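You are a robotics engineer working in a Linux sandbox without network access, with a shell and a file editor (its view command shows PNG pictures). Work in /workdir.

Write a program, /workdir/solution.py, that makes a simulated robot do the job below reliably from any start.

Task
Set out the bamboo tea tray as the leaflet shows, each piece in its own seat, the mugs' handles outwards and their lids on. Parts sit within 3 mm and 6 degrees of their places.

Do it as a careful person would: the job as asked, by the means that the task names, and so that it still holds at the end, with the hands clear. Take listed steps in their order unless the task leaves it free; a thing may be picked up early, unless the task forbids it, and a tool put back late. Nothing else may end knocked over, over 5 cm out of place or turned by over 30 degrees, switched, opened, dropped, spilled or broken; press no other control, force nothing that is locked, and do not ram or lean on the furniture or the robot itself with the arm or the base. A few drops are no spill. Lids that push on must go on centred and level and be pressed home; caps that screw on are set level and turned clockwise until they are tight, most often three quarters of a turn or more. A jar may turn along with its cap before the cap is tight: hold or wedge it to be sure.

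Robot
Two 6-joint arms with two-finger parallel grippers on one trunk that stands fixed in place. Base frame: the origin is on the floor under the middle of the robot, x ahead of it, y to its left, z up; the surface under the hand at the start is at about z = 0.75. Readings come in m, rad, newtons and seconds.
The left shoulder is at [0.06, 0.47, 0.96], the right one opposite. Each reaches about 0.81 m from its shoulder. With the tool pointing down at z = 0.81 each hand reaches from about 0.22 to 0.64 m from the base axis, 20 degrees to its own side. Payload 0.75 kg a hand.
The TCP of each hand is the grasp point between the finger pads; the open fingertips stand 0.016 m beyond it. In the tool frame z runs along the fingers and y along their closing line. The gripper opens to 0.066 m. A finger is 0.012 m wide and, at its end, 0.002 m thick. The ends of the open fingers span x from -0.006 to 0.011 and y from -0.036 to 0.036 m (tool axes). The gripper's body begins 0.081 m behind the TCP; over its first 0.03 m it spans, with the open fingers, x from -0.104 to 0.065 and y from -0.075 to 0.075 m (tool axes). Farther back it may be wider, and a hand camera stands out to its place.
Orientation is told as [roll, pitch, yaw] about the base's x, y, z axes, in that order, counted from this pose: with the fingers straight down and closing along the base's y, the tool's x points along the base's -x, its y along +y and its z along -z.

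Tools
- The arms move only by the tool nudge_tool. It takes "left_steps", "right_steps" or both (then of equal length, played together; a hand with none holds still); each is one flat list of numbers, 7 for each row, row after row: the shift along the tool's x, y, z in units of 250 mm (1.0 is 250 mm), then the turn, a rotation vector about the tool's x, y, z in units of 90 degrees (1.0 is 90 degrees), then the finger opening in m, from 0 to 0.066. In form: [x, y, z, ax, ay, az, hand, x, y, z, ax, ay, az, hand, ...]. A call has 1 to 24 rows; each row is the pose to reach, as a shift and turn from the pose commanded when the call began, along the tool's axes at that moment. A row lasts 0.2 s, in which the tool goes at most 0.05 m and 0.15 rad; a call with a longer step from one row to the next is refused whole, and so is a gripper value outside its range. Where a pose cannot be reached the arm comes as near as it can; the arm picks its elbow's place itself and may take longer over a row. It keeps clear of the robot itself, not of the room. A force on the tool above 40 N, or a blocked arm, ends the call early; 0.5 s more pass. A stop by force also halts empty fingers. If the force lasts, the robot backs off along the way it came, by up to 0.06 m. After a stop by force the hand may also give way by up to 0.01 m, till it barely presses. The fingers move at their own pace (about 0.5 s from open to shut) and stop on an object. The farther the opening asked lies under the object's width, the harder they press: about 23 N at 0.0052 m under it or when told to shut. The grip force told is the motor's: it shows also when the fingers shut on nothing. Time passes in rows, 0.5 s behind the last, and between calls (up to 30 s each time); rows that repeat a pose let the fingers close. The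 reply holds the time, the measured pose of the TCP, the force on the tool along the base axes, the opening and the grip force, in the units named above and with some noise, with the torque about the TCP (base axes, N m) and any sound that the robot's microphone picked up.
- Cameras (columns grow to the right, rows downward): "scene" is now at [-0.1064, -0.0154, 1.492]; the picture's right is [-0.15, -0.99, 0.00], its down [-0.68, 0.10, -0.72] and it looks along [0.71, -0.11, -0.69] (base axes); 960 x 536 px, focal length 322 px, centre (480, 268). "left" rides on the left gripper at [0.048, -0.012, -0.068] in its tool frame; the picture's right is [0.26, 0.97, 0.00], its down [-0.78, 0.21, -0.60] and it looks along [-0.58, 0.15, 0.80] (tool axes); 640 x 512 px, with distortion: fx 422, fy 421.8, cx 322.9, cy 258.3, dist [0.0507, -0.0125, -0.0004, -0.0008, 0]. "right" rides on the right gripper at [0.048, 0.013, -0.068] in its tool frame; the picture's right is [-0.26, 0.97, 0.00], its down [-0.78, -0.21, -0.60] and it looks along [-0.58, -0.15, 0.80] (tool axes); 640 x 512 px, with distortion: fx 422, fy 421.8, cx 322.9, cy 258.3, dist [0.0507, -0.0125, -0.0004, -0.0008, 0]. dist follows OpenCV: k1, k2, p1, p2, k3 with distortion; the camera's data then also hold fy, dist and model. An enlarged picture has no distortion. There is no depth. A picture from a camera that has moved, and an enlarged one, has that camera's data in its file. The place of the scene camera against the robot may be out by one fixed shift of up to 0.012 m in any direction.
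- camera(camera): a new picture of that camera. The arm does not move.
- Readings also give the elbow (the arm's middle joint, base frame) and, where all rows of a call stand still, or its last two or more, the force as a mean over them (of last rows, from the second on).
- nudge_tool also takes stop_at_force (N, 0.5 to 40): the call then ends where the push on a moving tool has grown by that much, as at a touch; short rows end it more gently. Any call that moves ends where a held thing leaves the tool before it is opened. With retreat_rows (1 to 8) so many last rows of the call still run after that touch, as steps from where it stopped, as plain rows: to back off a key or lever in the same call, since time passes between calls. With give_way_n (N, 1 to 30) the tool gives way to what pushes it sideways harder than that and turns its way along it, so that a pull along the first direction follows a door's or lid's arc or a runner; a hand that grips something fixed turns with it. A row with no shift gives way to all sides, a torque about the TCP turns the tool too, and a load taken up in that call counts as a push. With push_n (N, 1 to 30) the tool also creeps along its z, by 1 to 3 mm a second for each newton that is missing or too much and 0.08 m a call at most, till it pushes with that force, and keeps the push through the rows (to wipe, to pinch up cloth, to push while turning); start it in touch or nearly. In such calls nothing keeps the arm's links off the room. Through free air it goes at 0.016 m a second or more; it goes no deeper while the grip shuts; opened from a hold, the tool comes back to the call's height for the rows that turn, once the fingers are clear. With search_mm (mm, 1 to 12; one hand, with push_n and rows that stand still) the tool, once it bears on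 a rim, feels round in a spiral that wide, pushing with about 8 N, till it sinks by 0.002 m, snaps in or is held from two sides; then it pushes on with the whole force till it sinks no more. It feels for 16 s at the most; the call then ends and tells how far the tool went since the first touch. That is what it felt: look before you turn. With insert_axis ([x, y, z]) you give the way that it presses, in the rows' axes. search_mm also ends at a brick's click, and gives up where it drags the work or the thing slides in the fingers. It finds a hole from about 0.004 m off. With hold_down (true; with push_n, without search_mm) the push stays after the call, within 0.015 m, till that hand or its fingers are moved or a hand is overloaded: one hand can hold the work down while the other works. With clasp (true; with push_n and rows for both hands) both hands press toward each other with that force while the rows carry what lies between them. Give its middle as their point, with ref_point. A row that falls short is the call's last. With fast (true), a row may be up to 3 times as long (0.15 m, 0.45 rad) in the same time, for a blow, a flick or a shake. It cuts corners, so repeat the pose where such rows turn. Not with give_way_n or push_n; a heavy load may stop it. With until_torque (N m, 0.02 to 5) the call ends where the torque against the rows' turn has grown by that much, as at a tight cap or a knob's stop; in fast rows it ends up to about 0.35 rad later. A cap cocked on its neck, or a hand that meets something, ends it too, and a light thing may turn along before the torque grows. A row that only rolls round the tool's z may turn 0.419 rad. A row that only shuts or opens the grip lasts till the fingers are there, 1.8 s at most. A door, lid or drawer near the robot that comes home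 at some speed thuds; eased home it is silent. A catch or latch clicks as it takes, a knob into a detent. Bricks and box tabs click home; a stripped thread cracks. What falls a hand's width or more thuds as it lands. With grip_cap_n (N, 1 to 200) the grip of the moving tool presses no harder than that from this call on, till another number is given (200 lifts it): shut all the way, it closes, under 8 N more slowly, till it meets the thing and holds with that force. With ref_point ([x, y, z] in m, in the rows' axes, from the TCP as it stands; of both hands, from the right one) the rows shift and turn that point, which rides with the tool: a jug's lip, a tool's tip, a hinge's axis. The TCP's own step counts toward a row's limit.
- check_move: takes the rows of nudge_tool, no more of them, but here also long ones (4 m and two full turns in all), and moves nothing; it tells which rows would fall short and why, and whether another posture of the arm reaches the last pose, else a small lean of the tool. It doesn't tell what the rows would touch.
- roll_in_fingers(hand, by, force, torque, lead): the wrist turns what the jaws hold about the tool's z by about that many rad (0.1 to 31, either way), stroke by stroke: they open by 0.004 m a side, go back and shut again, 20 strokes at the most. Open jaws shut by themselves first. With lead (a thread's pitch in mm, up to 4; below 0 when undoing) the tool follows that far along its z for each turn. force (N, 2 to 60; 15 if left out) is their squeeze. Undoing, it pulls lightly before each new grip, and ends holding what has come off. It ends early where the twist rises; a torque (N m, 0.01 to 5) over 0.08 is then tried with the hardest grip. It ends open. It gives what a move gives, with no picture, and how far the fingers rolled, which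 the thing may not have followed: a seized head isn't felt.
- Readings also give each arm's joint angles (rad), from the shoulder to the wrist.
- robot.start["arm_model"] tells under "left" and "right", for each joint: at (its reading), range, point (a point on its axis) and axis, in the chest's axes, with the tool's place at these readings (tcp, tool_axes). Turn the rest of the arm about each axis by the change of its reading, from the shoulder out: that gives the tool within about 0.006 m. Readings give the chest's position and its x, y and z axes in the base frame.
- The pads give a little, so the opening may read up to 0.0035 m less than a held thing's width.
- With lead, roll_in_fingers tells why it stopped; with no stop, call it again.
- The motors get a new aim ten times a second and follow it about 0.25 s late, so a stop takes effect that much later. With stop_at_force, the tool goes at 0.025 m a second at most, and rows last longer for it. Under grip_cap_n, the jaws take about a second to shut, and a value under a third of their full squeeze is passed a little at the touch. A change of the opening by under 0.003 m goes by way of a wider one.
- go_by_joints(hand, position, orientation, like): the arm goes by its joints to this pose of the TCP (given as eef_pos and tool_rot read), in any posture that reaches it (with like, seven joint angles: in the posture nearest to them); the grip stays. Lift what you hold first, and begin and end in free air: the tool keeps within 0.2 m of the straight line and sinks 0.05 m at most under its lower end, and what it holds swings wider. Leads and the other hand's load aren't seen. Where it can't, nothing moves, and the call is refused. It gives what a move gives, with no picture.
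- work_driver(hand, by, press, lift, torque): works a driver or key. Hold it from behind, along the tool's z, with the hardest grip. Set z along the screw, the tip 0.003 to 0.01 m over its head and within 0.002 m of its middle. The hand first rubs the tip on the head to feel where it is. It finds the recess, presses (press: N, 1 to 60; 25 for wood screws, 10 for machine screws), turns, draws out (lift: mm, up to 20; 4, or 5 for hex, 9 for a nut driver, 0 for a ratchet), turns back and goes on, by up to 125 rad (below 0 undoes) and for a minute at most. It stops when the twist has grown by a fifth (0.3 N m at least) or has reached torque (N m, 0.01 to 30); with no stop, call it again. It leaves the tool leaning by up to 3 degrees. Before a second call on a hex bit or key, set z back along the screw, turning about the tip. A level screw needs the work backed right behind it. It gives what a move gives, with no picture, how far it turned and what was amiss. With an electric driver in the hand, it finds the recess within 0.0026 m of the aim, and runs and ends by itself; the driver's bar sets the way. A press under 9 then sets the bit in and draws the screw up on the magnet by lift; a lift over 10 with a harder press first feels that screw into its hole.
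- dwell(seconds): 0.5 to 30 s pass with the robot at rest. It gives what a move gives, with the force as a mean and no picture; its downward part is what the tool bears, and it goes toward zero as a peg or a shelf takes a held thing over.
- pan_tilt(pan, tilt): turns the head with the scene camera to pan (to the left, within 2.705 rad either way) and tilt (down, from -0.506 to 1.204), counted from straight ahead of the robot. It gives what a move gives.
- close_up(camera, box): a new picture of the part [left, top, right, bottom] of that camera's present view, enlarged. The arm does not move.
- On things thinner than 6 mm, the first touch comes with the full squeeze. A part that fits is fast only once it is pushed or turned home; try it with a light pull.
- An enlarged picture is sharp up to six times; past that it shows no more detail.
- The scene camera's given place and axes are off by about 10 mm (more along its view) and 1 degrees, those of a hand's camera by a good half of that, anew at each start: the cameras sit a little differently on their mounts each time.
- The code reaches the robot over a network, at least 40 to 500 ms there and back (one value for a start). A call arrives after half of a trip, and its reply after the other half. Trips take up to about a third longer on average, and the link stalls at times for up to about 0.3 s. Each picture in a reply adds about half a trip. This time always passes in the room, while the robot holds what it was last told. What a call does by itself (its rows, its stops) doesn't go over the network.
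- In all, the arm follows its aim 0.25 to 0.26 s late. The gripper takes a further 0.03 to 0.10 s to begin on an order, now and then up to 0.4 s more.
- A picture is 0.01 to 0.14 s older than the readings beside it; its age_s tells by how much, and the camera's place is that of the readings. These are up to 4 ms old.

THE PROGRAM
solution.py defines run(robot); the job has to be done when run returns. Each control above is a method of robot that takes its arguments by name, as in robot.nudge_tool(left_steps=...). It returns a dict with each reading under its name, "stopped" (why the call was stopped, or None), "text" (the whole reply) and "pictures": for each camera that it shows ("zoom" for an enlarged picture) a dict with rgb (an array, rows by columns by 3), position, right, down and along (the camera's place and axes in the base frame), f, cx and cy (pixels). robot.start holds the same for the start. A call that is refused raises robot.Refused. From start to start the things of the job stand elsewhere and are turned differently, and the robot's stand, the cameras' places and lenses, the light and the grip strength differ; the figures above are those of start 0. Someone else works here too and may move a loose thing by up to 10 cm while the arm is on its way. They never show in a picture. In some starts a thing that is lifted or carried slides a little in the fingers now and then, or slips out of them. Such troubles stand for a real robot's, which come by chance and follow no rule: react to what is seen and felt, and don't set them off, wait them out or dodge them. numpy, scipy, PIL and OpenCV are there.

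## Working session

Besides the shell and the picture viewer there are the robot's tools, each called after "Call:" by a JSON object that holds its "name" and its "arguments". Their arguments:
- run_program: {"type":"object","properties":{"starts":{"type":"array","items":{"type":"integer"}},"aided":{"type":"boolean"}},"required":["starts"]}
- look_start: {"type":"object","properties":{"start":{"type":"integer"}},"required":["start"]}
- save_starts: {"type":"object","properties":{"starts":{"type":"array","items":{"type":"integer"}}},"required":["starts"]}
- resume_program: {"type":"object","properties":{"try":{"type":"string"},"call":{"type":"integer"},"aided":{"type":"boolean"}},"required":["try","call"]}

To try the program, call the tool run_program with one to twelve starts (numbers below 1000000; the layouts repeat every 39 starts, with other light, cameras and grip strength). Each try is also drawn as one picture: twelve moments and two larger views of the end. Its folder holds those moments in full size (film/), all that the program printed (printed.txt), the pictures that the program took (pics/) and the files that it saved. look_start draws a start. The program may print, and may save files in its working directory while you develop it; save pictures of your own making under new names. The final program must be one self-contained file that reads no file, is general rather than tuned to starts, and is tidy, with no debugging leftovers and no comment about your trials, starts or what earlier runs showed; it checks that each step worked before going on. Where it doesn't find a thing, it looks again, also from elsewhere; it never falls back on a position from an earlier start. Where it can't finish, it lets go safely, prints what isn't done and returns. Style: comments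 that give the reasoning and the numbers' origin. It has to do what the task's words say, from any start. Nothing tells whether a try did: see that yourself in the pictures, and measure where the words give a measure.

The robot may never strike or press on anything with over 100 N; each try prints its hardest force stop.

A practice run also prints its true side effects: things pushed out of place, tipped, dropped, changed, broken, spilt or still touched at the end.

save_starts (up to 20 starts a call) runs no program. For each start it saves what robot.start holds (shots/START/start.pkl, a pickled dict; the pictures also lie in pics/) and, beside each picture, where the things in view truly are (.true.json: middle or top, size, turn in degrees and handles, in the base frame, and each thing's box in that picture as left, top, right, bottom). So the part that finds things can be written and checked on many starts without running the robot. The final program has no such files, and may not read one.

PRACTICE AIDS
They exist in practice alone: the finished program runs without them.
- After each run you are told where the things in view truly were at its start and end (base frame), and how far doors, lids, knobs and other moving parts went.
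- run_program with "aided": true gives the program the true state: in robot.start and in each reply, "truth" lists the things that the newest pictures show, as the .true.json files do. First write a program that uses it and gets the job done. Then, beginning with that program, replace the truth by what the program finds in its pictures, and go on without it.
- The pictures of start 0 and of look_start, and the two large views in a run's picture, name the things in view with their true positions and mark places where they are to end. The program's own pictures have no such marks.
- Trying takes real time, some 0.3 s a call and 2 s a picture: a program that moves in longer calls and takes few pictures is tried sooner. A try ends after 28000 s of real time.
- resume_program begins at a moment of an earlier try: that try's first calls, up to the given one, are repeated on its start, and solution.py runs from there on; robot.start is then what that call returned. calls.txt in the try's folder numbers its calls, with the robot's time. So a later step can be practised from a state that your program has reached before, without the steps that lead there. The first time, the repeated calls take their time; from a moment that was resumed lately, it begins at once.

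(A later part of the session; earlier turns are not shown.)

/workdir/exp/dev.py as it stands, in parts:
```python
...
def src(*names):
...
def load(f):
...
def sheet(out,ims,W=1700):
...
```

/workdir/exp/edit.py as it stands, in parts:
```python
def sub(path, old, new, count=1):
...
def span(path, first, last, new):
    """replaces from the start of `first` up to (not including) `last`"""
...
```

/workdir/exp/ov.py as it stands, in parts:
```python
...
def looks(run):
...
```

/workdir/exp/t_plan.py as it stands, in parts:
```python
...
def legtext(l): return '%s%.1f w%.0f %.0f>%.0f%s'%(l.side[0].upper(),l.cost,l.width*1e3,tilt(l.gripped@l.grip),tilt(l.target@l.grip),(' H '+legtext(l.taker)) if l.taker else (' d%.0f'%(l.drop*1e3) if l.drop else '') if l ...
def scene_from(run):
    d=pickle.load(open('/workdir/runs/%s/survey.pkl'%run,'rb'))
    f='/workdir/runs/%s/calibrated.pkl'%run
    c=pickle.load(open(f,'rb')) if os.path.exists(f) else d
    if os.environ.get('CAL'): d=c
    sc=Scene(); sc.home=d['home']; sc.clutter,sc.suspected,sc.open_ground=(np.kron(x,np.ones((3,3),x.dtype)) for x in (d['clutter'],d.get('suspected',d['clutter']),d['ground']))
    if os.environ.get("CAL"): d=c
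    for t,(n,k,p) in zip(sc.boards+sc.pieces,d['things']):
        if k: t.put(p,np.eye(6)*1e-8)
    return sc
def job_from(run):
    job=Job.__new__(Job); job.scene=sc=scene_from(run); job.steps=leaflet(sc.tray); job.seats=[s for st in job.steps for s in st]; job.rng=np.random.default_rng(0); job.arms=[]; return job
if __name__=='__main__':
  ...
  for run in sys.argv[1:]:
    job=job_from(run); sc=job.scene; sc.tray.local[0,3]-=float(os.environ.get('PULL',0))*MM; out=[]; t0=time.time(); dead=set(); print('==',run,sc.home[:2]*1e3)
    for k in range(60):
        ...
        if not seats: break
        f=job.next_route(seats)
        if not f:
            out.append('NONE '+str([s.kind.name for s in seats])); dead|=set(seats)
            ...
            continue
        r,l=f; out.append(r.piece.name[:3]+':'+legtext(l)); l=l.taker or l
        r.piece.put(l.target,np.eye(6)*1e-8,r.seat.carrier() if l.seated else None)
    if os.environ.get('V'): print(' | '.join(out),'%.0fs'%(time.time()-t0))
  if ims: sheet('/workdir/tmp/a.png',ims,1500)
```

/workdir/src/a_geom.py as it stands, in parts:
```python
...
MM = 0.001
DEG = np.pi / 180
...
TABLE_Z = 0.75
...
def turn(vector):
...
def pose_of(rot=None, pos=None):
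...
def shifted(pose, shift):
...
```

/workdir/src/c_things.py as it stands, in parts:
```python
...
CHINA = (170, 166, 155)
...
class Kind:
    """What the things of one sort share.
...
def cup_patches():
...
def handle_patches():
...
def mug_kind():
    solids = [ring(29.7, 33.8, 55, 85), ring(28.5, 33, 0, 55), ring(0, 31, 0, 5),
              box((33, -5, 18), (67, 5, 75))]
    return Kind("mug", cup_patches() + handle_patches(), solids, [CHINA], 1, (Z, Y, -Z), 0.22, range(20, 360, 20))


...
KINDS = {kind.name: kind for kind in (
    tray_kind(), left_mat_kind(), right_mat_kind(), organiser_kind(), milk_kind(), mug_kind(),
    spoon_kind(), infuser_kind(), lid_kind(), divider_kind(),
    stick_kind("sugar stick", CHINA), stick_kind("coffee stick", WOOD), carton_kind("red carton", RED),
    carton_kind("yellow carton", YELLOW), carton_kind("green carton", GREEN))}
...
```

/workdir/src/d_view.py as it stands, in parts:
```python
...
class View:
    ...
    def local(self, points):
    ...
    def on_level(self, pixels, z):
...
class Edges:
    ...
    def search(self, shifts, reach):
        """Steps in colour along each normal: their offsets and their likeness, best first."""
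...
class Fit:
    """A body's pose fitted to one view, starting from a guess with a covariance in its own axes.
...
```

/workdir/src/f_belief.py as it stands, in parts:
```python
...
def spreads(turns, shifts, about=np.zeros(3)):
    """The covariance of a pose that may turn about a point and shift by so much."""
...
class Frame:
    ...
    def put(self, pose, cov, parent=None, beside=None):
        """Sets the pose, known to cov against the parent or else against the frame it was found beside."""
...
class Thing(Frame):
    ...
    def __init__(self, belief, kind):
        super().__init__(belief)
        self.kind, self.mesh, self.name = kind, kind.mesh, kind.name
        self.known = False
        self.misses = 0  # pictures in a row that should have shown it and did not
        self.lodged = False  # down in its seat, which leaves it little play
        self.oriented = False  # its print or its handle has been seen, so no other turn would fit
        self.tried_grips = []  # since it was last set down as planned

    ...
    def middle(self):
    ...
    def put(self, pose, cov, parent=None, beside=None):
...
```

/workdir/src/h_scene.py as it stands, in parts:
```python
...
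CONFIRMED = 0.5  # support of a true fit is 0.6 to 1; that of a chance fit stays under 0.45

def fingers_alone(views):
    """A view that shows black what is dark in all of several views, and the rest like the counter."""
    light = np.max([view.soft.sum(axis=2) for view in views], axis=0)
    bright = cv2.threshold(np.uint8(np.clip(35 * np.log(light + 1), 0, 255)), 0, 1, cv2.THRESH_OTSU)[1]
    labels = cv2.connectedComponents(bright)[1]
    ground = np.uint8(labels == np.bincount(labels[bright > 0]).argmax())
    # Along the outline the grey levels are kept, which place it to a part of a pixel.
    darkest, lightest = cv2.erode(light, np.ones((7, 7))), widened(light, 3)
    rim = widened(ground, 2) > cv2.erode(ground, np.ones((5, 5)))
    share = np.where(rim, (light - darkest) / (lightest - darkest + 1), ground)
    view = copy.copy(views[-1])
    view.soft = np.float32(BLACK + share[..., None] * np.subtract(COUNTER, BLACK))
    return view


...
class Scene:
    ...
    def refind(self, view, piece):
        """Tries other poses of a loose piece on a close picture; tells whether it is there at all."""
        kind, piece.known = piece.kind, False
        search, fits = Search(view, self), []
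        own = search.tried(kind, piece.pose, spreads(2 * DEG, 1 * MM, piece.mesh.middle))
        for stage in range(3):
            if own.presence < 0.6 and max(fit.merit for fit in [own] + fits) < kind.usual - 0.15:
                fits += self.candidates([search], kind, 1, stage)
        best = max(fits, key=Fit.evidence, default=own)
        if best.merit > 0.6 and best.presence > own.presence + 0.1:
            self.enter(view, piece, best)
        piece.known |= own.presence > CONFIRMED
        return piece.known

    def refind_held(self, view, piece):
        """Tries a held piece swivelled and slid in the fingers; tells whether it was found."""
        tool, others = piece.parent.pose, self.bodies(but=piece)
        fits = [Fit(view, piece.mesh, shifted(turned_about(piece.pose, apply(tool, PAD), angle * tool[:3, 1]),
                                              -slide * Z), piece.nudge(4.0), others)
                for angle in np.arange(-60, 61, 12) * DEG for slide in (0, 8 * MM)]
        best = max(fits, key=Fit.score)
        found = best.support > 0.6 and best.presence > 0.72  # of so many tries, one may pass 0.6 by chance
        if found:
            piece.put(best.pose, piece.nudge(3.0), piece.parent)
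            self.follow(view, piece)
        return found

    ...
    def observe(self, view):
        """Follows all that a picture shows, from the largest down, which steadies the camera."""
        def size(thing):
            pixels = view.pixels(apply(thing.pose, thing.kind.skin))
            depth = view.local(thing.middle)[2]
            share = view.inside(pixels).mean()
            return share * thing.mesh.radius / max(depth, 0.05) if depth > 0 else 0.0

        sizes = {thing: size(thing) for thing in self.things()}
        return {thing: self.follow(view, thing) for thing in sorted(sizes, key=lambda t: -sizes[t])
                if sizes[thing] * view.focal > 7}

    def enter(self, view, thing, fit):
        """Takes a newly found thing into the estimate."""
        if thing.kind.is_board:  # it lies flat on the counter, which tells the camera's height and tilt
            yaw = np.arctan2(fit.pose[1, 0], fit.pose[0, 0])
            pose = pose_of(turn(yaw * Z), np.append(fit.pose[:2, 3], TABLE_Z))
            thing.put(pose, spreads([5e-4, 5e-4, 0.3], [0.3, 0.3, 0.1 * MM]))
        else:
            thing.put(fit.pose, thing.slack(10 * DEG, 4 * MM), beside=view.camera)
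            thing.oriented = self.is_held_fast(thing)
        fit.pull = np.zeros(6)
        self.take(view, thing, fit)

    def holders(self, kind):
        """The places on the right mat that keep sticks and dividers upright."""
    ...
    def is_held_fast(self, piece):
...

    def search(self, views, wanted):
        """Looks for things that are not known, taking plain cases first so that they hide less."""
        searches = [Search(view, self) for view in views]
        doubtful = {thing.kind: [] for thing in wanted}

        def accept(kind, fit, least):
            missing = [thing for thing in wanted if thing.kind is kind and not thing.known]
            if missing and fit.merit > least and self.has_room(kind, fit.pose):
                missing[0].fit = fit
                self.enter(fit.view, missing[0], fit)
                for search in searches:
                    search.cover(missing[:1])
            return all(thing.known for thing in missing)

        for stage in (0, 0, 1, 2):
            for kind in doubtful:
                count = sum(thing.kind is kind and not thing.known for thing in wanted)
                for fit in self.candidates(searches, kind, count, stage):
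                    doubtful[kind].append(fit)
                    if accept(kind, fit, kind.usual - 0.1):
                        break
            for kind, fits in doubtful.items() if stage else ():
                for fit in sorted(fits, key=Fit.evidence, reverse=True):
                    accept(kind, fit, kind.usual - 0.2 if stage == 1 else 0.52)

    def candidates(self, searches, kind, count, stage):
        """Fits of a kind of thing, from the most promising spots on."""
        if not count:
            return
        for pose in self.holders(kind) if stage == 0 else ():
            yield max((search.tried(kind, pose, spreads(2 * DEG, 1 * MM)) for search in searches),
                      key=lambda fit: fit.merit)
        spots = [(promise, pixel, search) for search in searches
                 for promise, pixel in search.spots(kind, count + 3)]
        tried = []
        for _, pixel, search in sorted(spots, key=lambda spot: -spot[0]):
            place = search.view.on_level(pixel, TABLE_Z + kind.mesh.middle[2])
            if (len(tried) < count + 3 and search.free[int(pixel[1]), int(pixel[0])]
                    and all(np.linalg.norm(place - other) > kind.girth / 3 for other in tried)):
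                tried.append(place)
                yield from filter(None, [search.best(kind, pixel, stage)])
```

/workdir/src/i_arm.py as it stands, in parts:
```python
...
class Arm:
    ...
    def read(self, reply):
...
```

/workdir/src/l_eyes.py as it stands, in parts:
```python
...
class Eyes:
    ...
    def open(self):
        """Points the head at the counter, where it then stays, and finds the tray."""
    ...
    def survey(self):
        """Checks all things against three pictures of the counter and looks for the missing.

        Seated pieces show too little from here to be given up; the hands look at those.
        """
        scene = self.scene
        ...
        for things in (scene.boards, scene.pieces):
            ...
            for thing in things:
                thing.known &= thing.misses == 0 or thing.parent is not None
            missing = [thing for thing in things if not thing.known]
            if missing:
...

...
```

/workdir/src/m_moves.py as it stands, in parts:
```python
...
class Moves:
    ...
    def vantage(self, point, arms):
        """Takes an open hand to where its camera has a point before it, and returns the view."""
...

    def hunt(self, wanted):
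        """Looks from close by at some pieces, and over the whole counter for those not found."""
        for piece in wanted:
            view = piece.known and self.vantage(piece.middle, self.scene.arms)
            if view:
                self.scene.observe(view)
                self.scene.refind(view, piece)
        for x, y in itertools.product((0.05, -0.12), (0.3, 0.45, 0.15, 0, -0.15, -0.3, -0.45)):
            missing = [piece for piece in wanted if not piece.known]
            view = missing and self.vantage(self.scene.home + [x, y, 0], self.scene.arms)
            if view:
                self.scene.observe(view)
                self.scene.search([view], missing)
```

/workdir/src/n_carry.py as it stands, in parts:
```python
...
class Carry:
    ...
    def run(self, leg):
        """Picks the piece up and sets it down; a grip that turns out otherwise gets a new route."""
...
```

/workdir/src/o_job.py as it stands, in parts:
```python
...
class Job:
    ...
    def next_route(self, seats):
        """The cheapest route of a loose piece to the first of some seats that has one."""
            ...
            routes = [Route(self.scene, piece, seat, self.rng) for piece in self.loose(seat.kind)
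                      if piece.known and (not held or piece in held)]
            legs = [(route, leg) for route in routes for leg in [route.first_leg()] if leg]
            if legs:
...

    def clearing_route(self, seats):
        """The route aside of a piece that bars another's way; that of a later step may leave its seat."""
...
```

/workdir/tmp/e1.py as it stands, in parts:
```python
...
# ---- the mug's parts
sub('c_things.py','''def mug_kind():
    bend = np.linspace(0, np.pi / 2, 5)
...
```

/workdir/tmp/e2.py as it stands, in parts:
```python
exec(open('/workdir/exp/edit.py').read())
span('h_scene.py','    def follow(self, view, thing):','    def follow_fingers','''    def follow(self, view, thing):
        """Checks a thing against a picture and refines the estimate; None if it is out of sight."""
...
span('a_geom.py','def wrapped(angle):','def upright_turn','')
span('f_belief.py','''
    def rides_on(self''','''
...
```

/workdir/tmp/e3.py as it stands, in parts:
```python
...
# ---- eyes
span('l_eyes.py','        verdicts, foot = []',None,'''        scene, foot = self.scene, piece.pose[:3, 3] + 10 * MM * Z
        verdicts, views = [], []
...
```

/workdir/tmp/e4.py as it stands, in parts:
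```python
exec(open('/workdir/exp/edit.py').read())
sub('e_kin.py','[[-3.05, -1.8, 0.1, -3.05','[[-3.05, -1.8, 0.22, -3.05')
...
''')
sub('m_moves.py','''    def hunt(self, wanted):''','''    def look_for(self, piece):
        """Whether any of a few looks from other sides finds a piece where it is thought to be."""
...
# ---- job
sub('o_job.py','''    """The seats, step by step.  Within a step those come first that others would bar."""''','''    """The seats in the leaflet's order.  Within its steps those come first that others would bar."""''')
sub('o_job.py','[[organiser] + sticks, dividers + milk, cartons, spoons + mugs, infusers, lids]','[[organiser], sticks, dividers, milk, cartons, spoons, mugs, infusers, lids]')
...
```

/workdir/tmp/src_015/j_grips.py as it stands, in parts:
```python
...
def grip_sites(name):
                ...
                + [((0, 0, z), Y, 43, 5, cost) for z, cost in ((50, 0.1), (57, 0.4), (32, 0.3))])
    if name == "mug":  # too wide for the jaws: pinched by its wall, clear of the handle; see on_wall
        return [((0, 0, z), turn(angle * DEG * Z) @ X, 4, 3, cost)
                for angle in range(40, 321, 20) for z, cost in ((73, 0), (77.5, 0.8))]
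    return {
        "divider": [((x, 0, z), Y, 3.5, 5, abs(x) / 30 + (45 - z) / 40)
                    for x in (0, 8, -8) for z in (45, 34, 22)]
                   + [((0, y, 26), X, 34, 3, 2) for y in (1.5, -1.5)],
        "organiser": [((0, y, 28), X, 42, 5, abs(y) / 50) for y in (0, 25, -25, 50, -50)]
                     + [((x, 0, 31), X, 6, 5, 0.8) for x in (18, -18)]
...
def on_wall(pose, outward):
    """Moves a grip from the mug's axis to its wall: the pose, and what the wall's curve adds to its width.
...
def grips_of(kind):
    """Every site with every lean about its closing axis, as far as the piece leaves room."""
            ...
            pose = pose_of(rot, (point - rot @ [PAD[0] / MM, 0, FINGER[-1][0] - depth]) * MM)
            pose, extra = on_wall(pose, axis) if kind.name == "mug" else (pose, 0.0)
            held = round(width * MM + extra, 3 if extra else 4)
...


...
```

```bash
cd /workdir && ls shots/5 shots/5/pics; python3 - <<'E'
import json
d=json.load(open('/workdir/shots/14/pics/000_scene.true.json'))
d=d if isinstance(d,list) else d.get('things',d)
for t in d: print({k:v for k,v in t.items() if k!='box'})
E
ls runs | tr '\n' ' '
```

```text
shots/5:
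pics
start.pkl

shots/5/pics:
000_left.json
000_left.png
000_left.true.json
000_right.json
000_right.png
000_right.true.json
000_scene.json
000_scene.png
000_scene.true.json
{'name': 'bamboo tea tray', 'centre': [0.49, -0.095, 0.77], 'size': [0.34, 0.24, 0.04], 'yaw': -90.0, 'tilt': 0, 'foot_top_z': [0.75, 0.79]}
{'name': 'infuser mug', 'centre': [0.613, 0.273, 0.801], 'size': [0.1, 0.066, 0.085], 'yaw': 25.0, 'tilt': 1, 'foot_top_z': [0.757, 0.845]}
{'name': 'tea infuser', 'centre': [0.548, 0.147, 0.79], 'size': [0.066, 0.063, 0.064], 'yaw': 65.0, 'tilt': 0, 'foot_top_z': [0.758, 0.822]}
{'name': 'wooden mug lid', 'centre': [0.375, 0.298, 0.772], 'size': [0.06, 0.06, 0.028], 'yaw': -90.0, 'tilt': 0, 'foot_top_z': [0.758, 0.786]}
{'name': 'tray spoon', 'centre': [0.333, 0.199, 0.763], 'size': [0.026, 0.124, 0.012], 'yaw': 122.0, 'tilt': 8, 'foot_top_z': [0.748, 0.777]}
{'name': 'infuser mug', 'centre': [0.705, 0.122, 0.788], 'size': [0.1, 0.066, 0.085], 'yaw': 33.0, 'tilt': 48, 'foot_top_z': [0.715, 0.861]}
{'name': 'tea infuser', 'centre': [0.313, -0.127, 0.782], 'size': [0.066, 0.063, 0.064], 'yaw': -115.0, 'tilt': 0, 'foot_top_z': [0.75, 0.814]}
{'name': 'wooden mug lid', 'centre': [0.502, 0.427, 0.764], 'size': [0.06, 0.06, 0.028], 'yaw': -131.0, 'tilt': 0, 'foot_top_z': [0.75, 0.778]}
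{'name': 'tray spoon', 'centre': [0.375, 0.387, 0.756], 'size': [0.026, 0.124, 0.012], 'yaw': -76.0, 'tilt': 0, 'foot_top_z': [0.75, 0.762]}
{'name': 'tea organiser', 'centre': [0.59, -0.412, 0.778], 'size': [0.154, 0.042, 0.04], 'yaw': -90.0, 'tilt': 0, 'foot_top_z': [0.758, 0.798]}
{'name': 'divider', 'centre': [0.435, -0.322, 0.784], 'size': [0.004, 0.034, 0.052], 'yaw': -90.0, 'tilt': 0, 'foot_top_z': [0.758, 0.81]}
{'name': 'milk portion', 'centre': [0.435, -0.43, 0.771], 'size': [0.039, 0.039, 0.026], 'yaw': -90.0, 'tilt': 0, 'foot_top_z': [0.758, 0.784]}
{'name': 'divider', 'centre': [0.435, -0.372, 0.784], 'size': [0.004, 0.034, 0.052], 'yaw': -90.0, 'tilt': 0, 'foot_top_z': [0.758, 0.81]}
{'name': 'milk portion', 'centre': [0.326, -0.584, 0.763], 'size': [0.039, 0.039, 0.026], 'yaw': -109.0, 'tilt': 0, 'foot_top_z': [0.75, 0.776]}
{'name': 'breakfast tea carton', 'centre': [0.515, -0.412, 0.79], 'size': [0.043, 0.027, 0.064], 'yaw': -90.0, 'tilt': 0, 'foot_top_z': [0.758, 0.822]}
{'name': 'masala tea carton', 'centre': [0.515, -0.49, 0.79], 'size': [0.043, 0.027, 0.064], 'yaw': -90.0, 'tilt': 0, 'foot_top_z': [0.758, 0.822]}
002_start0 003_start2 004_start18 004_start2 004_start9 005_start15 005_start2 005_start3 006_start1 006_start2 006_start4 007_start0 007_start11 007_start14 007_start17 007_start18 007_start5 007_start9 008_start0 008_start1 008_start2 008_start3 008_start4 008_start5 008_start6 008_start7 009_start1 009_start2 009_start3 009_start6 010_start0 010_start1 010_start2 010_start3 011_start0 011_start1 011_start2 011_start3 012_start0 012_start1 012_start2 013_start10 013_start2 013_start3 013_start6 014_start10 014_start11 014_start13 014_start2 014_start3 014_start6 014_start8 014_start9 015_start0 015_start11 015_start14 015_start18 015_start5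 015_start9 
```

```bash
cd /workdir && cat > tmp/e5.py <<'E'
exec(open('/workdir/exp/edit.py').read())
span('exp/t_plan.py','def scene_from','def job_from','''def scene_from(run):
    f='/workdir/runs/%s/calibrated.pkl'%run
    d=pickle.load(open(f if os.path.exists(f) and os.environ.get('CAL') else '/workdir/runs/%s/survey.pkl'%run,'rb'))
    f='/workdir/shots/%s/pics/000_scene.true.json'%run.split('start')[1]; sh=np.zeros(3)
    if os.path.exists(f) and not os.environ.get('CAL'):
        T=json.load(open(f)); T=T if isinstance(T,list) else T['things']; sh=(np.array([t for t in T if 'bamboo' in t['name']][0]['centre'])-d['things'][0][2][:3,3])*[1,1,0]
    sc=Scene(); sc.home=d['home']+sh; sc.clutter,sc.suspected,sc.open_ground=(np.roll(np.kron(x,np.ones((3,3),x.dtype)),np.round(sh[:2]/0.002).astype(int),(0,1)) for x in (d['clutter'],d.get('suspected',d['clutter']),d['ground']))
    for t,(n,k,p) in zip(sc.boards+sc.pieces,d['things']):
        if k: t.put(shifted(p,sh),np.eye(6)*1e-8)
    if sc.home[0]>=0.47 and not os.environ.get('CAL'): sc.tray.local[0,3]-=min(0.04,sc.home[0]-0.44)
    return sc
''')
sub('exp/t_plan.py','''        f=job.next_route(seats)
''','''        f=job.next_route(seats) or job.next_route(seats)
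        if not f:
            t1=time.time(); f=job.clearing_route(seats)
            if f:
                print('  CLEAR',f[0].piece.name,'for',seats[0].kind.name,legtext(f[1]),'%.0fs'%(time.time()-t1))
                for s in job.seats:
                    if s.piece is f[0].piece: s.piece=None
''')
sub('exp/t_plan.py',"r,l=f; out.append","r,l=f; worst.append((round(l.cost,1),r.piece.name)); out.append")
sub('exp/t_plan.py',"dead=set();","dead=set(); worst=[];")
sub('exp/t_plan.py',"    if os.environ.get('V')","    print('  legs',len(worst),'worst',[(float(a),b) for a,b in sorted(worst)[::-1][:5]],'%.0fs'%(time.time()-t0))\n    if os.environ.get('V')")
sub('exp/t_plan.py',"sheet('/workdir/tmp/a.png'","sheet('/workdir/tmp/%s.png'%os.environ.get('OUT','a')")
E
python3 tmp/e5.py; (timeout 570 python3 exp/t_plan.py 015_start0 015_start14 015_start9 015_start18 > tmp/p1.txt 2>&1 & OUT=b timeout 570 python3 exp/t_plan.py 015_start5 015_start11 014_start2 014_start3 014_start6 > tmp/p2.txt 2>&1; wait); cat tmp/p1.txt tmp/p2.txt
```

```text
== 015_start0 [539.   5.]
   divider [ 818. -435.  769.] tilt 36 seat [575. -23. 760.] l pick 0/0 seat 0/0 r pick 0/0 seat 112/248
  legs 21 worst [(8.0, 'red carton'), (6.0, 'divider'), (5.4, 'spoon'), (5.2, 'coffee stick'), (5.1, 'sugar stick')] 16s
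== 015_start14 [490. -95.]
   mug [713. 120. 811.] tilt 167 seat [387.   0. 758.] l pick 0/0 seat 291/291 r pick 0/0 seat 330/333
  legs 19 worst [(4.3, 'mug'), (3.2, 'spoon'), (3.2, 'green carton'), (2.9, 'spoon'), (2.1, 'lid')] 24s
== 015_start9 [440. -45.]
  legs 21 worst [(3.7, 'mug'), (3.4, 'milk'), (3.3, 'spoon'), (2.7, 'coffee stick'), (2.2, 'mug')] 10s
== 015_start18 [440.   5.]
  legs 20 worst [(5.2, 'coffee stick'), (4.2, 'organiser'), (3.7, 'sugar stick'), (2.8, 'spoon'), (2.4, 'coffee stick')] 8s
== 015_start5 [589. 105.]
  CLEAR green carton for organiser R1.3 w43 31>30 relay 2s
   spoon [466. 394. 765.] tilt 137 seat [500.  82. 761.] l pick 0/42 seat 5/47 r pick 0/0 seat 0/0
  legs 24 worst [(10.0, 'organiser'), (7.5, 'yellow carton'), (6.7, 'divider'), (5.9, 'divider'), (5.6, 'green carton')] 24s
== 015_start11 [490.   5.]
  legs 20 worst [(6.4, 'mug'), (5.2, 'coffee stick'), (4.5, 'sugar stick'), (3.8, 'organiser'), (3.0, 'coffee stick')] 8s
== 014_start2 [440. -45.]
  unknown milk
  legs 21 worst [(4.4, 'spoon'), (2.9, 'mug'), (2.9, 'green carton'), (2.7, 'coffee stick'), (1.9, 'sugar stick')] 6s
== 014_start3 [490. -95.]
  legs 21 worst [(4.4, 'mug'), (3.0, 'spoon'), (2.4, 'infuser'), (2.1, 'red carton'), (1.7, 'lid')] 7s
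== 014_start6 [490. 105.]
   spoon [ 730. -279.  763.] tilt 171 seat [400.  82. 761.] l pick 0/0 seat 8/69 r pick 0/0 seat 0/5
  legs 21 worst [(7.5, 'organiser'), (5.8, 'divider'), (5.8, 'divider'), (5.1, 'sugar stick'), (5.1, 'coffee stick')] 24s
```

```bash
cd /workdir && grep -E "found divider|refind divider|NO ROUTE|hunt|missing \['" runs/015_start0/log.txt | cut -c1-150 | head -24; grep -E "found spoon" runs/014_start6/log.txt runs/015_start5/log.txt| cut -c1-150 | head; python3 - <<'E'
import json,glob,numpy as np
print('start: pieces with tilt>12 or far')
for s in range(20):
    d=json.load(open('/workdir/shots/%d/pics/000_scene.true.json'%s)); d=d if isinstance(d,list) else d['things']
    tr=[t for t in d if 'bamboo' in t['name']][0]['centre']
    J=[t for t in d if any(k in t['name'] for k in ('infuser','lid','tray spoon','organiser','divider','milk','carton','stick'))]
    P=np.array([t['centre'] for t in J])-tr
    print(s,len(J),'dx %.2f..%.2f dy %.2f..%.2f'%(P[:,0].min(),P[:,0].max(),P[:,1].min(),P[:,1].max()),'xmax %.3f'%max(t['centre'][0] for t in J),[(t['name'].split()[-1],t['tilt']) for t in J if t['tilt']>12],[ (t['name'],t['centre'][:2]) for t in d if t not in J and 'spoon' in t['name']])
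E
python3 exp/ov.py 015_start0 1.3 0 $(grep -m3 " see " runs/015_start0/log.txt | tail -1 | awk '{print $4}' | cut -d_ -f1) 
```

```text
   5.5 c8   found divider 0.91 [ 494.  -214.6  783.8] tilt 0 est-true [ 9.   7.4 -0.2] tilt 0/0
   5.5 c8   found divider 0.58 [ 825.6 -427.5  768.9] tilt 36 est-true [ 340.6 -155.5  -15.1] tilt 36/0
1069.2 c598   refind divider True cpu 0.4
1586.7 c844 plan cpu 0.2 NO ROUTE ['divider']
1586.7 c848 NOTE hunt []
1586.7 c848 plan cpu 0.2 NO ROUTE ['divider']
1586.7 c852 NOTE hunt []
1586.7 c852 plan cpu 0.3 NO ROUTE ['divider']
1586.7 c856 NOTE hunt []
1586.7 c856 plan cpu 0.3 NO ROUTE ['divider']
1586.7 c860 NOTE hunt []
2277.8 c1232 plan cpu 0.4 NO ROUTE ['spoon']
2299.0 c1244 NOTE hunt []
2307.3 c1246 plan cpu 0.4 NO ROUTE ['spoon']
2315.9 c1253 NOTE hunt []
2323.8 c1255 plan cpu 0.6 NO ROUTE ['spoon']
2332.6 c1262 NOTE hunt []
2340.9 c1264 plan cpu 0.4 NO ROUTE ['spoon']
2349.9 c1271 NOTE hunt []
2923.8 c1564 plan cpu 0.2 NO ROUTE ['divider']
2923.8 c1568 NOTE hunt []
2942.5 c1571   found divider 0.68 [ 820.3 -334.4  758.7] tilt 111 est-true [335.3 -62.4 -25.3] tilt 111/0
2942.5 c1571   refind divider True cpu 1.6
2942.5 c1571 plan cpu 0.2 NO ROUTE ['divider']
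runs/014_start6/log.txt:   5.4 c8   found spoon 0.82 [476.7 525.  763.4] tilt 5 est-true [ 11.7 -14.    2.4] tilt 5/5
runs/014_start6/log.txt:   5.4 c8   found spoon 0.58 [ 738.8 -291.5  762.8] tilt 171 est-true [  57.8 -653.5    6.8] tilt 171/0
runs/015_start5/log.txt:   5.2 c8   found spoon 0.97 [464.8 372.9 765.4] tilt 137 est-true [  1.8 -18.1  -0.6] tilt 137/33
runs/015_start5/log.txt:   5.2 c8   found spoon 0.89 [668.9 399.1 772.8] tilt 5 est-true [  3.9 -22.9   1.8] tilt 5/0
runs/015_start5/log.txt:1365.8 c728   found spoon 0.97 [466.7 377.9 764.8] tilt 29 est-true [  3.7 -13.1  -1.2] tilt 29/33
start: pieces with tilt>12 or far
0 15 dx -0.18..0.16 dy -0.48..0.53 xmax 0.701 [('lid', 20), ('infuser', 19), ('carton', 90)] []
1 15 dx -0.19..0.19 dy -0.50..0.46 xmax 0.627 [('lid', 14)] []
2 15 dx -0.20..0.11 dy -0.50..0.48 xmax 0.552 [] []
3 15 dx -0.19..0.18 dy -0.50..0.50 xmax 0.666 [('lid', 14)] []
4 15 dx -0.18..0.18 dy -0.50..0.46 xmax 0.671 [('infuser', 13), ('lid', 20), ('lid', 18)] []
5 15 dx -0.19..0.12 dy -0.45..0.46 xmax 0.708 [('lid', 17), ('spoon', 33), ('portion', 24)] []
6 15 dx -0.17..0.19 dy -0.50..0.48 xmax 0.681 [] []
7 15 dx -0.17..0.15 dy -0.47..0.52 xmax 0.685 [] []
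8 15 dx -0.19..0.18 dy -0.48..0.52 xmax 0.622 [] []
9 15 dx -0.18..0.20 dy -0.47..0.52 xmax 0.638 [('portion', 79)] []
10 15 dx -0.18..0.18 dy -0.48..0.50 xmax 0.620 [] []
11 15 dx -0.20..0.20 dy -0.54..0.44 xmax 0.691 [('mug', 13)] []
12 15 dx -0.19..0.16 dy -0.49..0.53 xmax 0.599 [] []
13 15 dx -0.20..0.20 dy -0.50..0.48 xmax 0.693 [('lid', 14)] []
14 15 dx -0.18..0.21 dy -0.49..0.52 xmax 0.705 [('mug', 48)] []
15 15 dx -0.18..0.20 dy -0.45..0.42 xmax 0.643 [('lid', 21), ('portion', 21)] []
16 15 dx -0.18..0.20 dy -0.45..0.48 xmax 0.638 [('portion', 23)] []
17 15 dx -0.17..0.12 dy -0.51..0.48 xmax 0.547 [] []
18 15 dx -0.20..0.20 dy -0.50..0.53 xmax 0.641 [] []
19 15 dx -0.18..0.10 dy -0.49..0.54 xmax 0.590 [('mug', 13)] []
```

```bash
cd /workdir && cat runs/01[45]_start*/log.txt | grep " found " | python3 -c "
import sys,re,numpy as np
T=[];F=[]
for l in sys.stdin:
    m=re.search(r'found ([a-z ]*) ([0-9.]*) .*est-true \[([^]]*)\] tilt (\d+)/(\d+)',l)
    if not m: continue
    e=np.linalg.norm([float(x) for x in m.group(3).split()]); (T if e<45 else F).append((float(m.group(2)),m.group(1)))
T.sort(); print(len(T),T[:22]); print(sorted(F))
"; grep -E "found mug" runs/015_start14/log.txt | cut -c1-140; python3 - <<'E'
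exec(open('/workdir/exp/ov.py').read().split("if __name__")[0])
L=looks('015_start14')
for n in (6,7,8,1060):
    if n in L: print(n,[np.round(p[:3]*[1,1,1,1e3],2).T.tolist() for nm,k,p in L[n]['things'] if nm=='mug' and p[0,3]>0.66])
print(sorted(L)[:5])
E
python3 exp/ov.py 015_start14 1 0 6 1060r
```

```text
273 [(0.56, 'lid'), (0.57, 'red carton'), (0.59, 'divider'), (0.59, 'spoon'), (0.61, 'milk'), (0.62, 'divider'), (0.62, 'divider'), (0.63, 'divider'), (0.63, 'divider'), (0.65, 'mug'), (0.67, 'divider'), (0.68, 'milk'), (0.7, 'red carton'), (0.71, 'divider'), (0.71, 'lid'), (0.72, 'divider'), (0.72, 'divider'), (0.72, 'mug'), (0.72, 'mug'), (0.72, 'mug'), (0.74, 'lid'), (0.74, 'yellow carton')]
[(0.53, 'divider'), (0.58, 'divider'), (0.58, 'spoon'), (0.58, 'spoon'), (0.59, 'divider'), (0.65, 'divider'), (0.67, 'divider'), (0.68, 'divider'), (0.69, 'divider'), (0.7, 'divider'), (0.71, 'divider')]
   4.8 c8   found mug 0.97 [620.8 273.1 800.3] tilt 1 est-true [ 7.8  0.1 -0.7] tilt 1/1
   4.8 c8   found mug 0.72 [722.2 118.4 811.3] tilt 167 est-true [17.2 -3.6 23.3] tilt 167/48
1490.8 c863   found mug 0.72 [715.3 117.9 791.5] tilt 141 est-true [10.3 -4.1  3.5] tilt 141/48
1588.8 c918   found mug 0.65 [696.9 130.7 808.6] tilt 139 est-true [-8.1  8.7 20.6] tilt 139/48
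1607.8 c925   found mug 0.94 [711.8 110.8 786.2] tilt 47 est-true [  6.8 -11.2  -1.8] tilt 47/48
6 []
7 []
8 []
1060 [[[0.59, -0.36, -0.72], [0.37, 0.92, -0.16], [0.72, -0.17, 0.68], [670.0, 123.98, 770.55]]]
[6, 7, 8, 11, 13]
```

View /workdir/tmp/a.png

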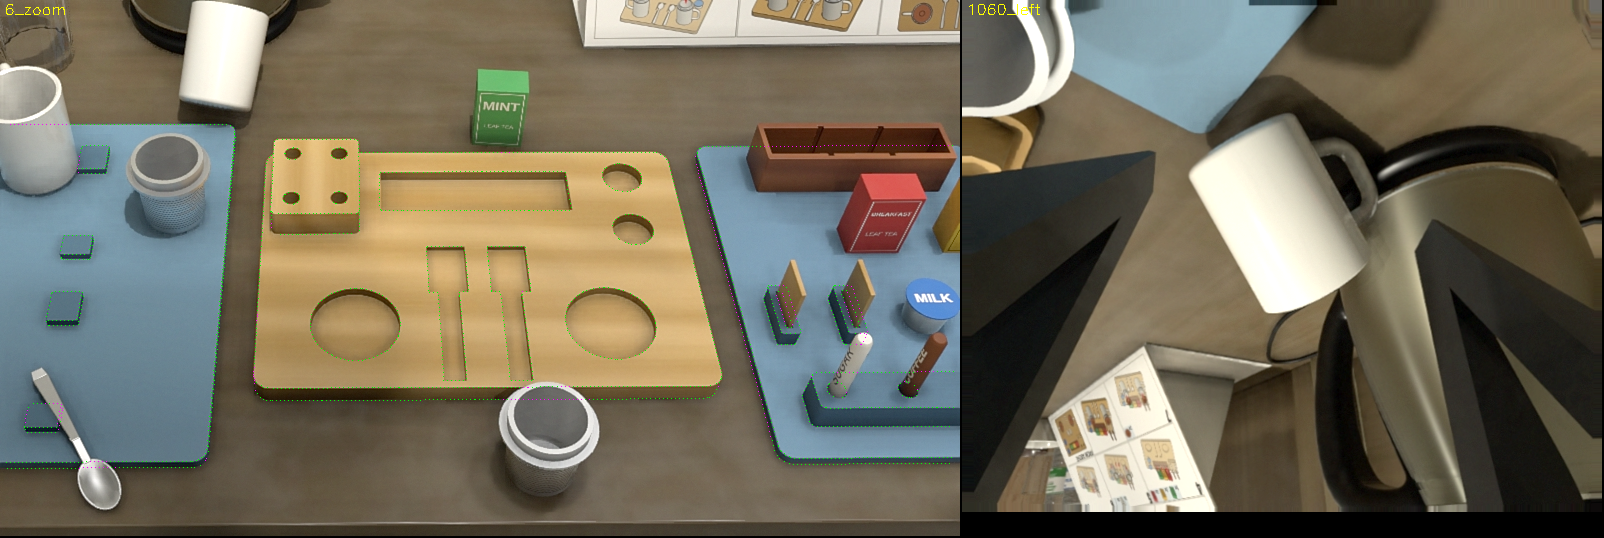

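```bash
cd /workdir && cat > tmp/e6.py <<'E'
exec(open('/workdir/exp/edit.py').read())
sub('c_things.py','''    return Kind("mug", cup_patches() + handle_patches(), solids, [CHINA], 1, (Z, Y, -Z), 0.22, range(20, 360, 20))''',
'''    rests = Z, (-0.45, 0.89, 0), -Z, (-0.74, 0, 0.67)  # the last is on its handle
    return Kind("mug", cup_patches() + handle_patches(), solids, [CHINA], 1, rests, 0.22, range(20, 360, 20))''')
span('j_grips.py','''    if name == "mug":''','''    return {
        "divider"''','''    if name == "mug":
        # Too wide for the jaws, it is pinched by its wall, clear of the handle; see on_wall.
        # Toppled with its rim out of reach, it is held across its body, short of the widest place.
        return ([((0, 0, z), turn(angle * DEG * Z) @ X, 4, 3, cost)
                 for angle in range(40, 321, 20) for z, cost in ((73, 0), (77.5, 0.8))]
                + [(turn(angle * DEG * Z) @ (9.5, 0, z), turn(angle * DEG * Z) @ Y, 63, 0, cost)
                   for angle in range(90, 271, 15) for z, cost in ((36, 7), (24, 8))])
''')
sub('j_grips.py','if kind.name == "mug" else (pose, 0.0)','if kind.name == "mug" and width < 7 else (pose, 0.0)')
sub('f_belief.py','''        self.misses = 0  # pictures''','''        self.merit = 0.0  # of the best fit by which it was told from other things
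        self.misses = 0  # pictures''')
sub('h_scene.py','''

def fingers_alone''','''SURE = 0.75  # the merit of nine in ten true finds is higher; that of a look-alike stays lower


def fingers_alone''')
span('h_scene.py','''        for stage in range(3):
            if own.presence''','''    def refind_held''','''        # From afar, a piece that seems to lie on its side or its back is often mistaken.
        unsure = own.presence < 0.6 or piece.pose[2, 2] < 0.8 or max(piece.merit, own.merit) < SURE
        for stage in range(3 * unsure):
            if max((fit.merit for fit in fits), default=0) < kind.usual - 0.05:
                fits += self.candidates([search], kind, 1, stage, piece.middle)
        best = max(fits, key=Fit.evidence, default=own)
        if best.merit > 0.6 and best.presence > own.presence + 0.05:
            own, merit = best, piece.merit
            self.enter(view, piece, best)
            piece.merit = merit
        piece.merit, piece.known = max(piece.merit, own.merit), own.presence > CONFIRMED
        return piece.known

''')
sub('h_scene.py','''            thing.oriented = self.is_held_fast(thing)
        fit.pull = np.zeros(6)
''','''            thing.oriented = self.is_held_fast(thing)
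        thing.merit, fit.pull = fit.merit, np.zeros(6)
''')
sub('h_scene.py','''    def search(self, views, wanted):
        """Looks for things that are not known, taking plain cases first so that they hide less."""
''','''    def search(self, views, wanted, weakest=0.52):
        """Looks for things that are not known, taking plain cases first so that they hide less."""
''')
sub('h_scene.py','if missing and fit.merit > least and','if missing and fit.merit > max(least, weakest) and')
sub('h_scene.py','kind.usual - 0.2 if stage == 1 else 0.52)','kind.usual - 0.2 if stage == 1 else 0)')
span('h_scene.py','    def candidates(self',None,'''    def candidates(self, searches, kind, count, stage, near=None):
        """Fits of a kind of thing, from the most promising spots on; only those near a point, if given."""
        def wanted(place):
            return near is None or np.linalg.norm(place - near) < 45 * MM + kind.mesh.radius

        if not count:
            return
        for pose in self.holders(kind) if stage == 0 else ():
            if near is None or np.linalg.norm((pose[:3, 3] - near)[:2]) < 20 * MM:
                yield max((search.tried(kind, pose, spreads(2 * DEG, 1 * MM)) for search in searches),
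                          key=lambda fit: fit.merit)
        spots = [(promise, pixel, search) for search in searches
                 for promise, pixel in search.spots(kind, count + 3)]
        tried = []
        for _, pixel, search in sorted(spots, key=lambda spot: -spot[0]):
            place = search.view.on_level(pixel, TABLE_Z + kind.mesh.middle[2])
            if (len(tried) < count + 3 and search.free[int(pixel[1]), int(pixel[0])] and wanted(place)
                    and all(np.linalg.norm(place - other) > kind.girth / 3 for other in tried)):
                tried.append(place)
                yield from filter(None, [search.best(kind, pixel, stage)])
''')
sub('l_eyes.py','''                thing.known &= thing.misses == 0 or thing.parent is not None
''','''                plain = thing.misses == 0 and (thing.merit >= SURE or thing.kind.is_board)
                thing.known &= plain or thing.parent is not None
''')
span('m_moves.py','    def hunt(self',None,'''    def hunt(self, wanted):
        """Looks from close by at some pieces, and over the whole counter for those not surely found."""
        for piece in wanted:
            view = piece.known and self.vantage(piece.middle, self.scene.arms)
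            if view:
                self.scene.observe(view)
                self.scene.refind(view, piece)
        for x, y in itertools.product((0.08, -0.11), (0.3, 0.45, 0.15, 0, -0.15, -0.3, -0.45)):
            view = (any(not piece.known or piece.merit < SURE for piece in wanted)
                    and self.vantage(self.scene.home + [x, y, 0], self.scene.arms))
            if view:
                self.scene.observe(view)
                doubtful = [piece for piece in wanted if piece.known and piece.merit < SURE]
                for piece in doubtful:
                    piece.known = False
                self.scene.search([view], [piece for piece in wanted if not piece.known],
                                  max([0.6] + [piece.merit for piece in doubtful]))
                for piece in doubtful:
                    piece.known = True
        for piece in wanted:  # nothing on the counter looks more like it
            piece.merit = SURE
''')
sub('o_job.py','if piece.known and (not held or piece in held)]','if piece.known and (piece in held if held else piece.merit >= SURE)]')
sub('exp/t_plan.py','if k: t.put(shifted(p,sh),np.eye(6)*1e-8)','''if k: t.put(shifted(p,sh),np.eye(6)*1e-8); t.merit=1
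        if k and n=='mug' and p[2,2]<0 and '14' in run[-2:]: t.put(pose_of(Rotation.from_matrix(np.array([[0.59,-0.36,-0.72],[0.37,0.92,-0.16],[0.72,-0.17,0.68]]).T).as_matrix(),[0.666,0.128,0.7705]),np.eye(6)*1e-8)''')
E
python3 tmp/e6.py; V=1 python3 exp/t_plan.py 015_start14; python3 - <<'E'
exec(open('/workdir/exp/dev.py').read(),globals()); src(*sorted(f[:-3] for f in os.listdir('/workdir/src') if f.endswith('.py')))
g=grips_of(KINDS['mug']); print(len(g.costs),(g.widths>0.05).sum(), sorted(set(np.round(np.degrees(np.arccos(-g.poses[g.widths>0.05][:,2,2]))))))
E
```

```text
== 015_start14 [490. -95.]
  legs 22 worst [(12.9, 'mug'), (4.3, 'mug'), (3.2, 'spoon'), (3.2, 'green carton'), (2.9, 'spoon')] 20s
org:R0.3 w42 20>20 | cof:R0.9 w12 40>40 | cof:R1.6 w12 50>50 | sug:R0.5 w12 29>30 | sug:R1.0 w12 40>40 | div:R0.3 w4 21>20 | div:R0.2 w4 11>10 | mil:R0.0 w39 1>0 | mil:R0.0 w39 1>0 | red:R0.6 w27 30>30 | yel:R0.3 w27 20>20 | gre:R3.2 w43 32>30 d15 | spo:L2.9 w6 5>10 relay | spo:R0.3 w6 0>0 | spo:L3.2 w6 2>0 relay | spo:R0.4 w6 0>0 | mug:L4.3 w6 49>50 | mug:L12.9 w63 49>40 H R0.0 w5 40>10 | inf:R0.0 w56 0>0 | inf:L0.2 w56 10>10 | lid:L2.3 w16 50>50 | lid:L0.2 w16 10>10 20s
1312 682 [np.float64(40.0), np.float64(50.0), np.float64(60.0), np.float64(70.0), np.float64(80.0), np.float64(90.0), np.float64(100.0), np.float64(110.0), np.float64(120.0), np.float64(130.0), np.float64(140.0)]
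```

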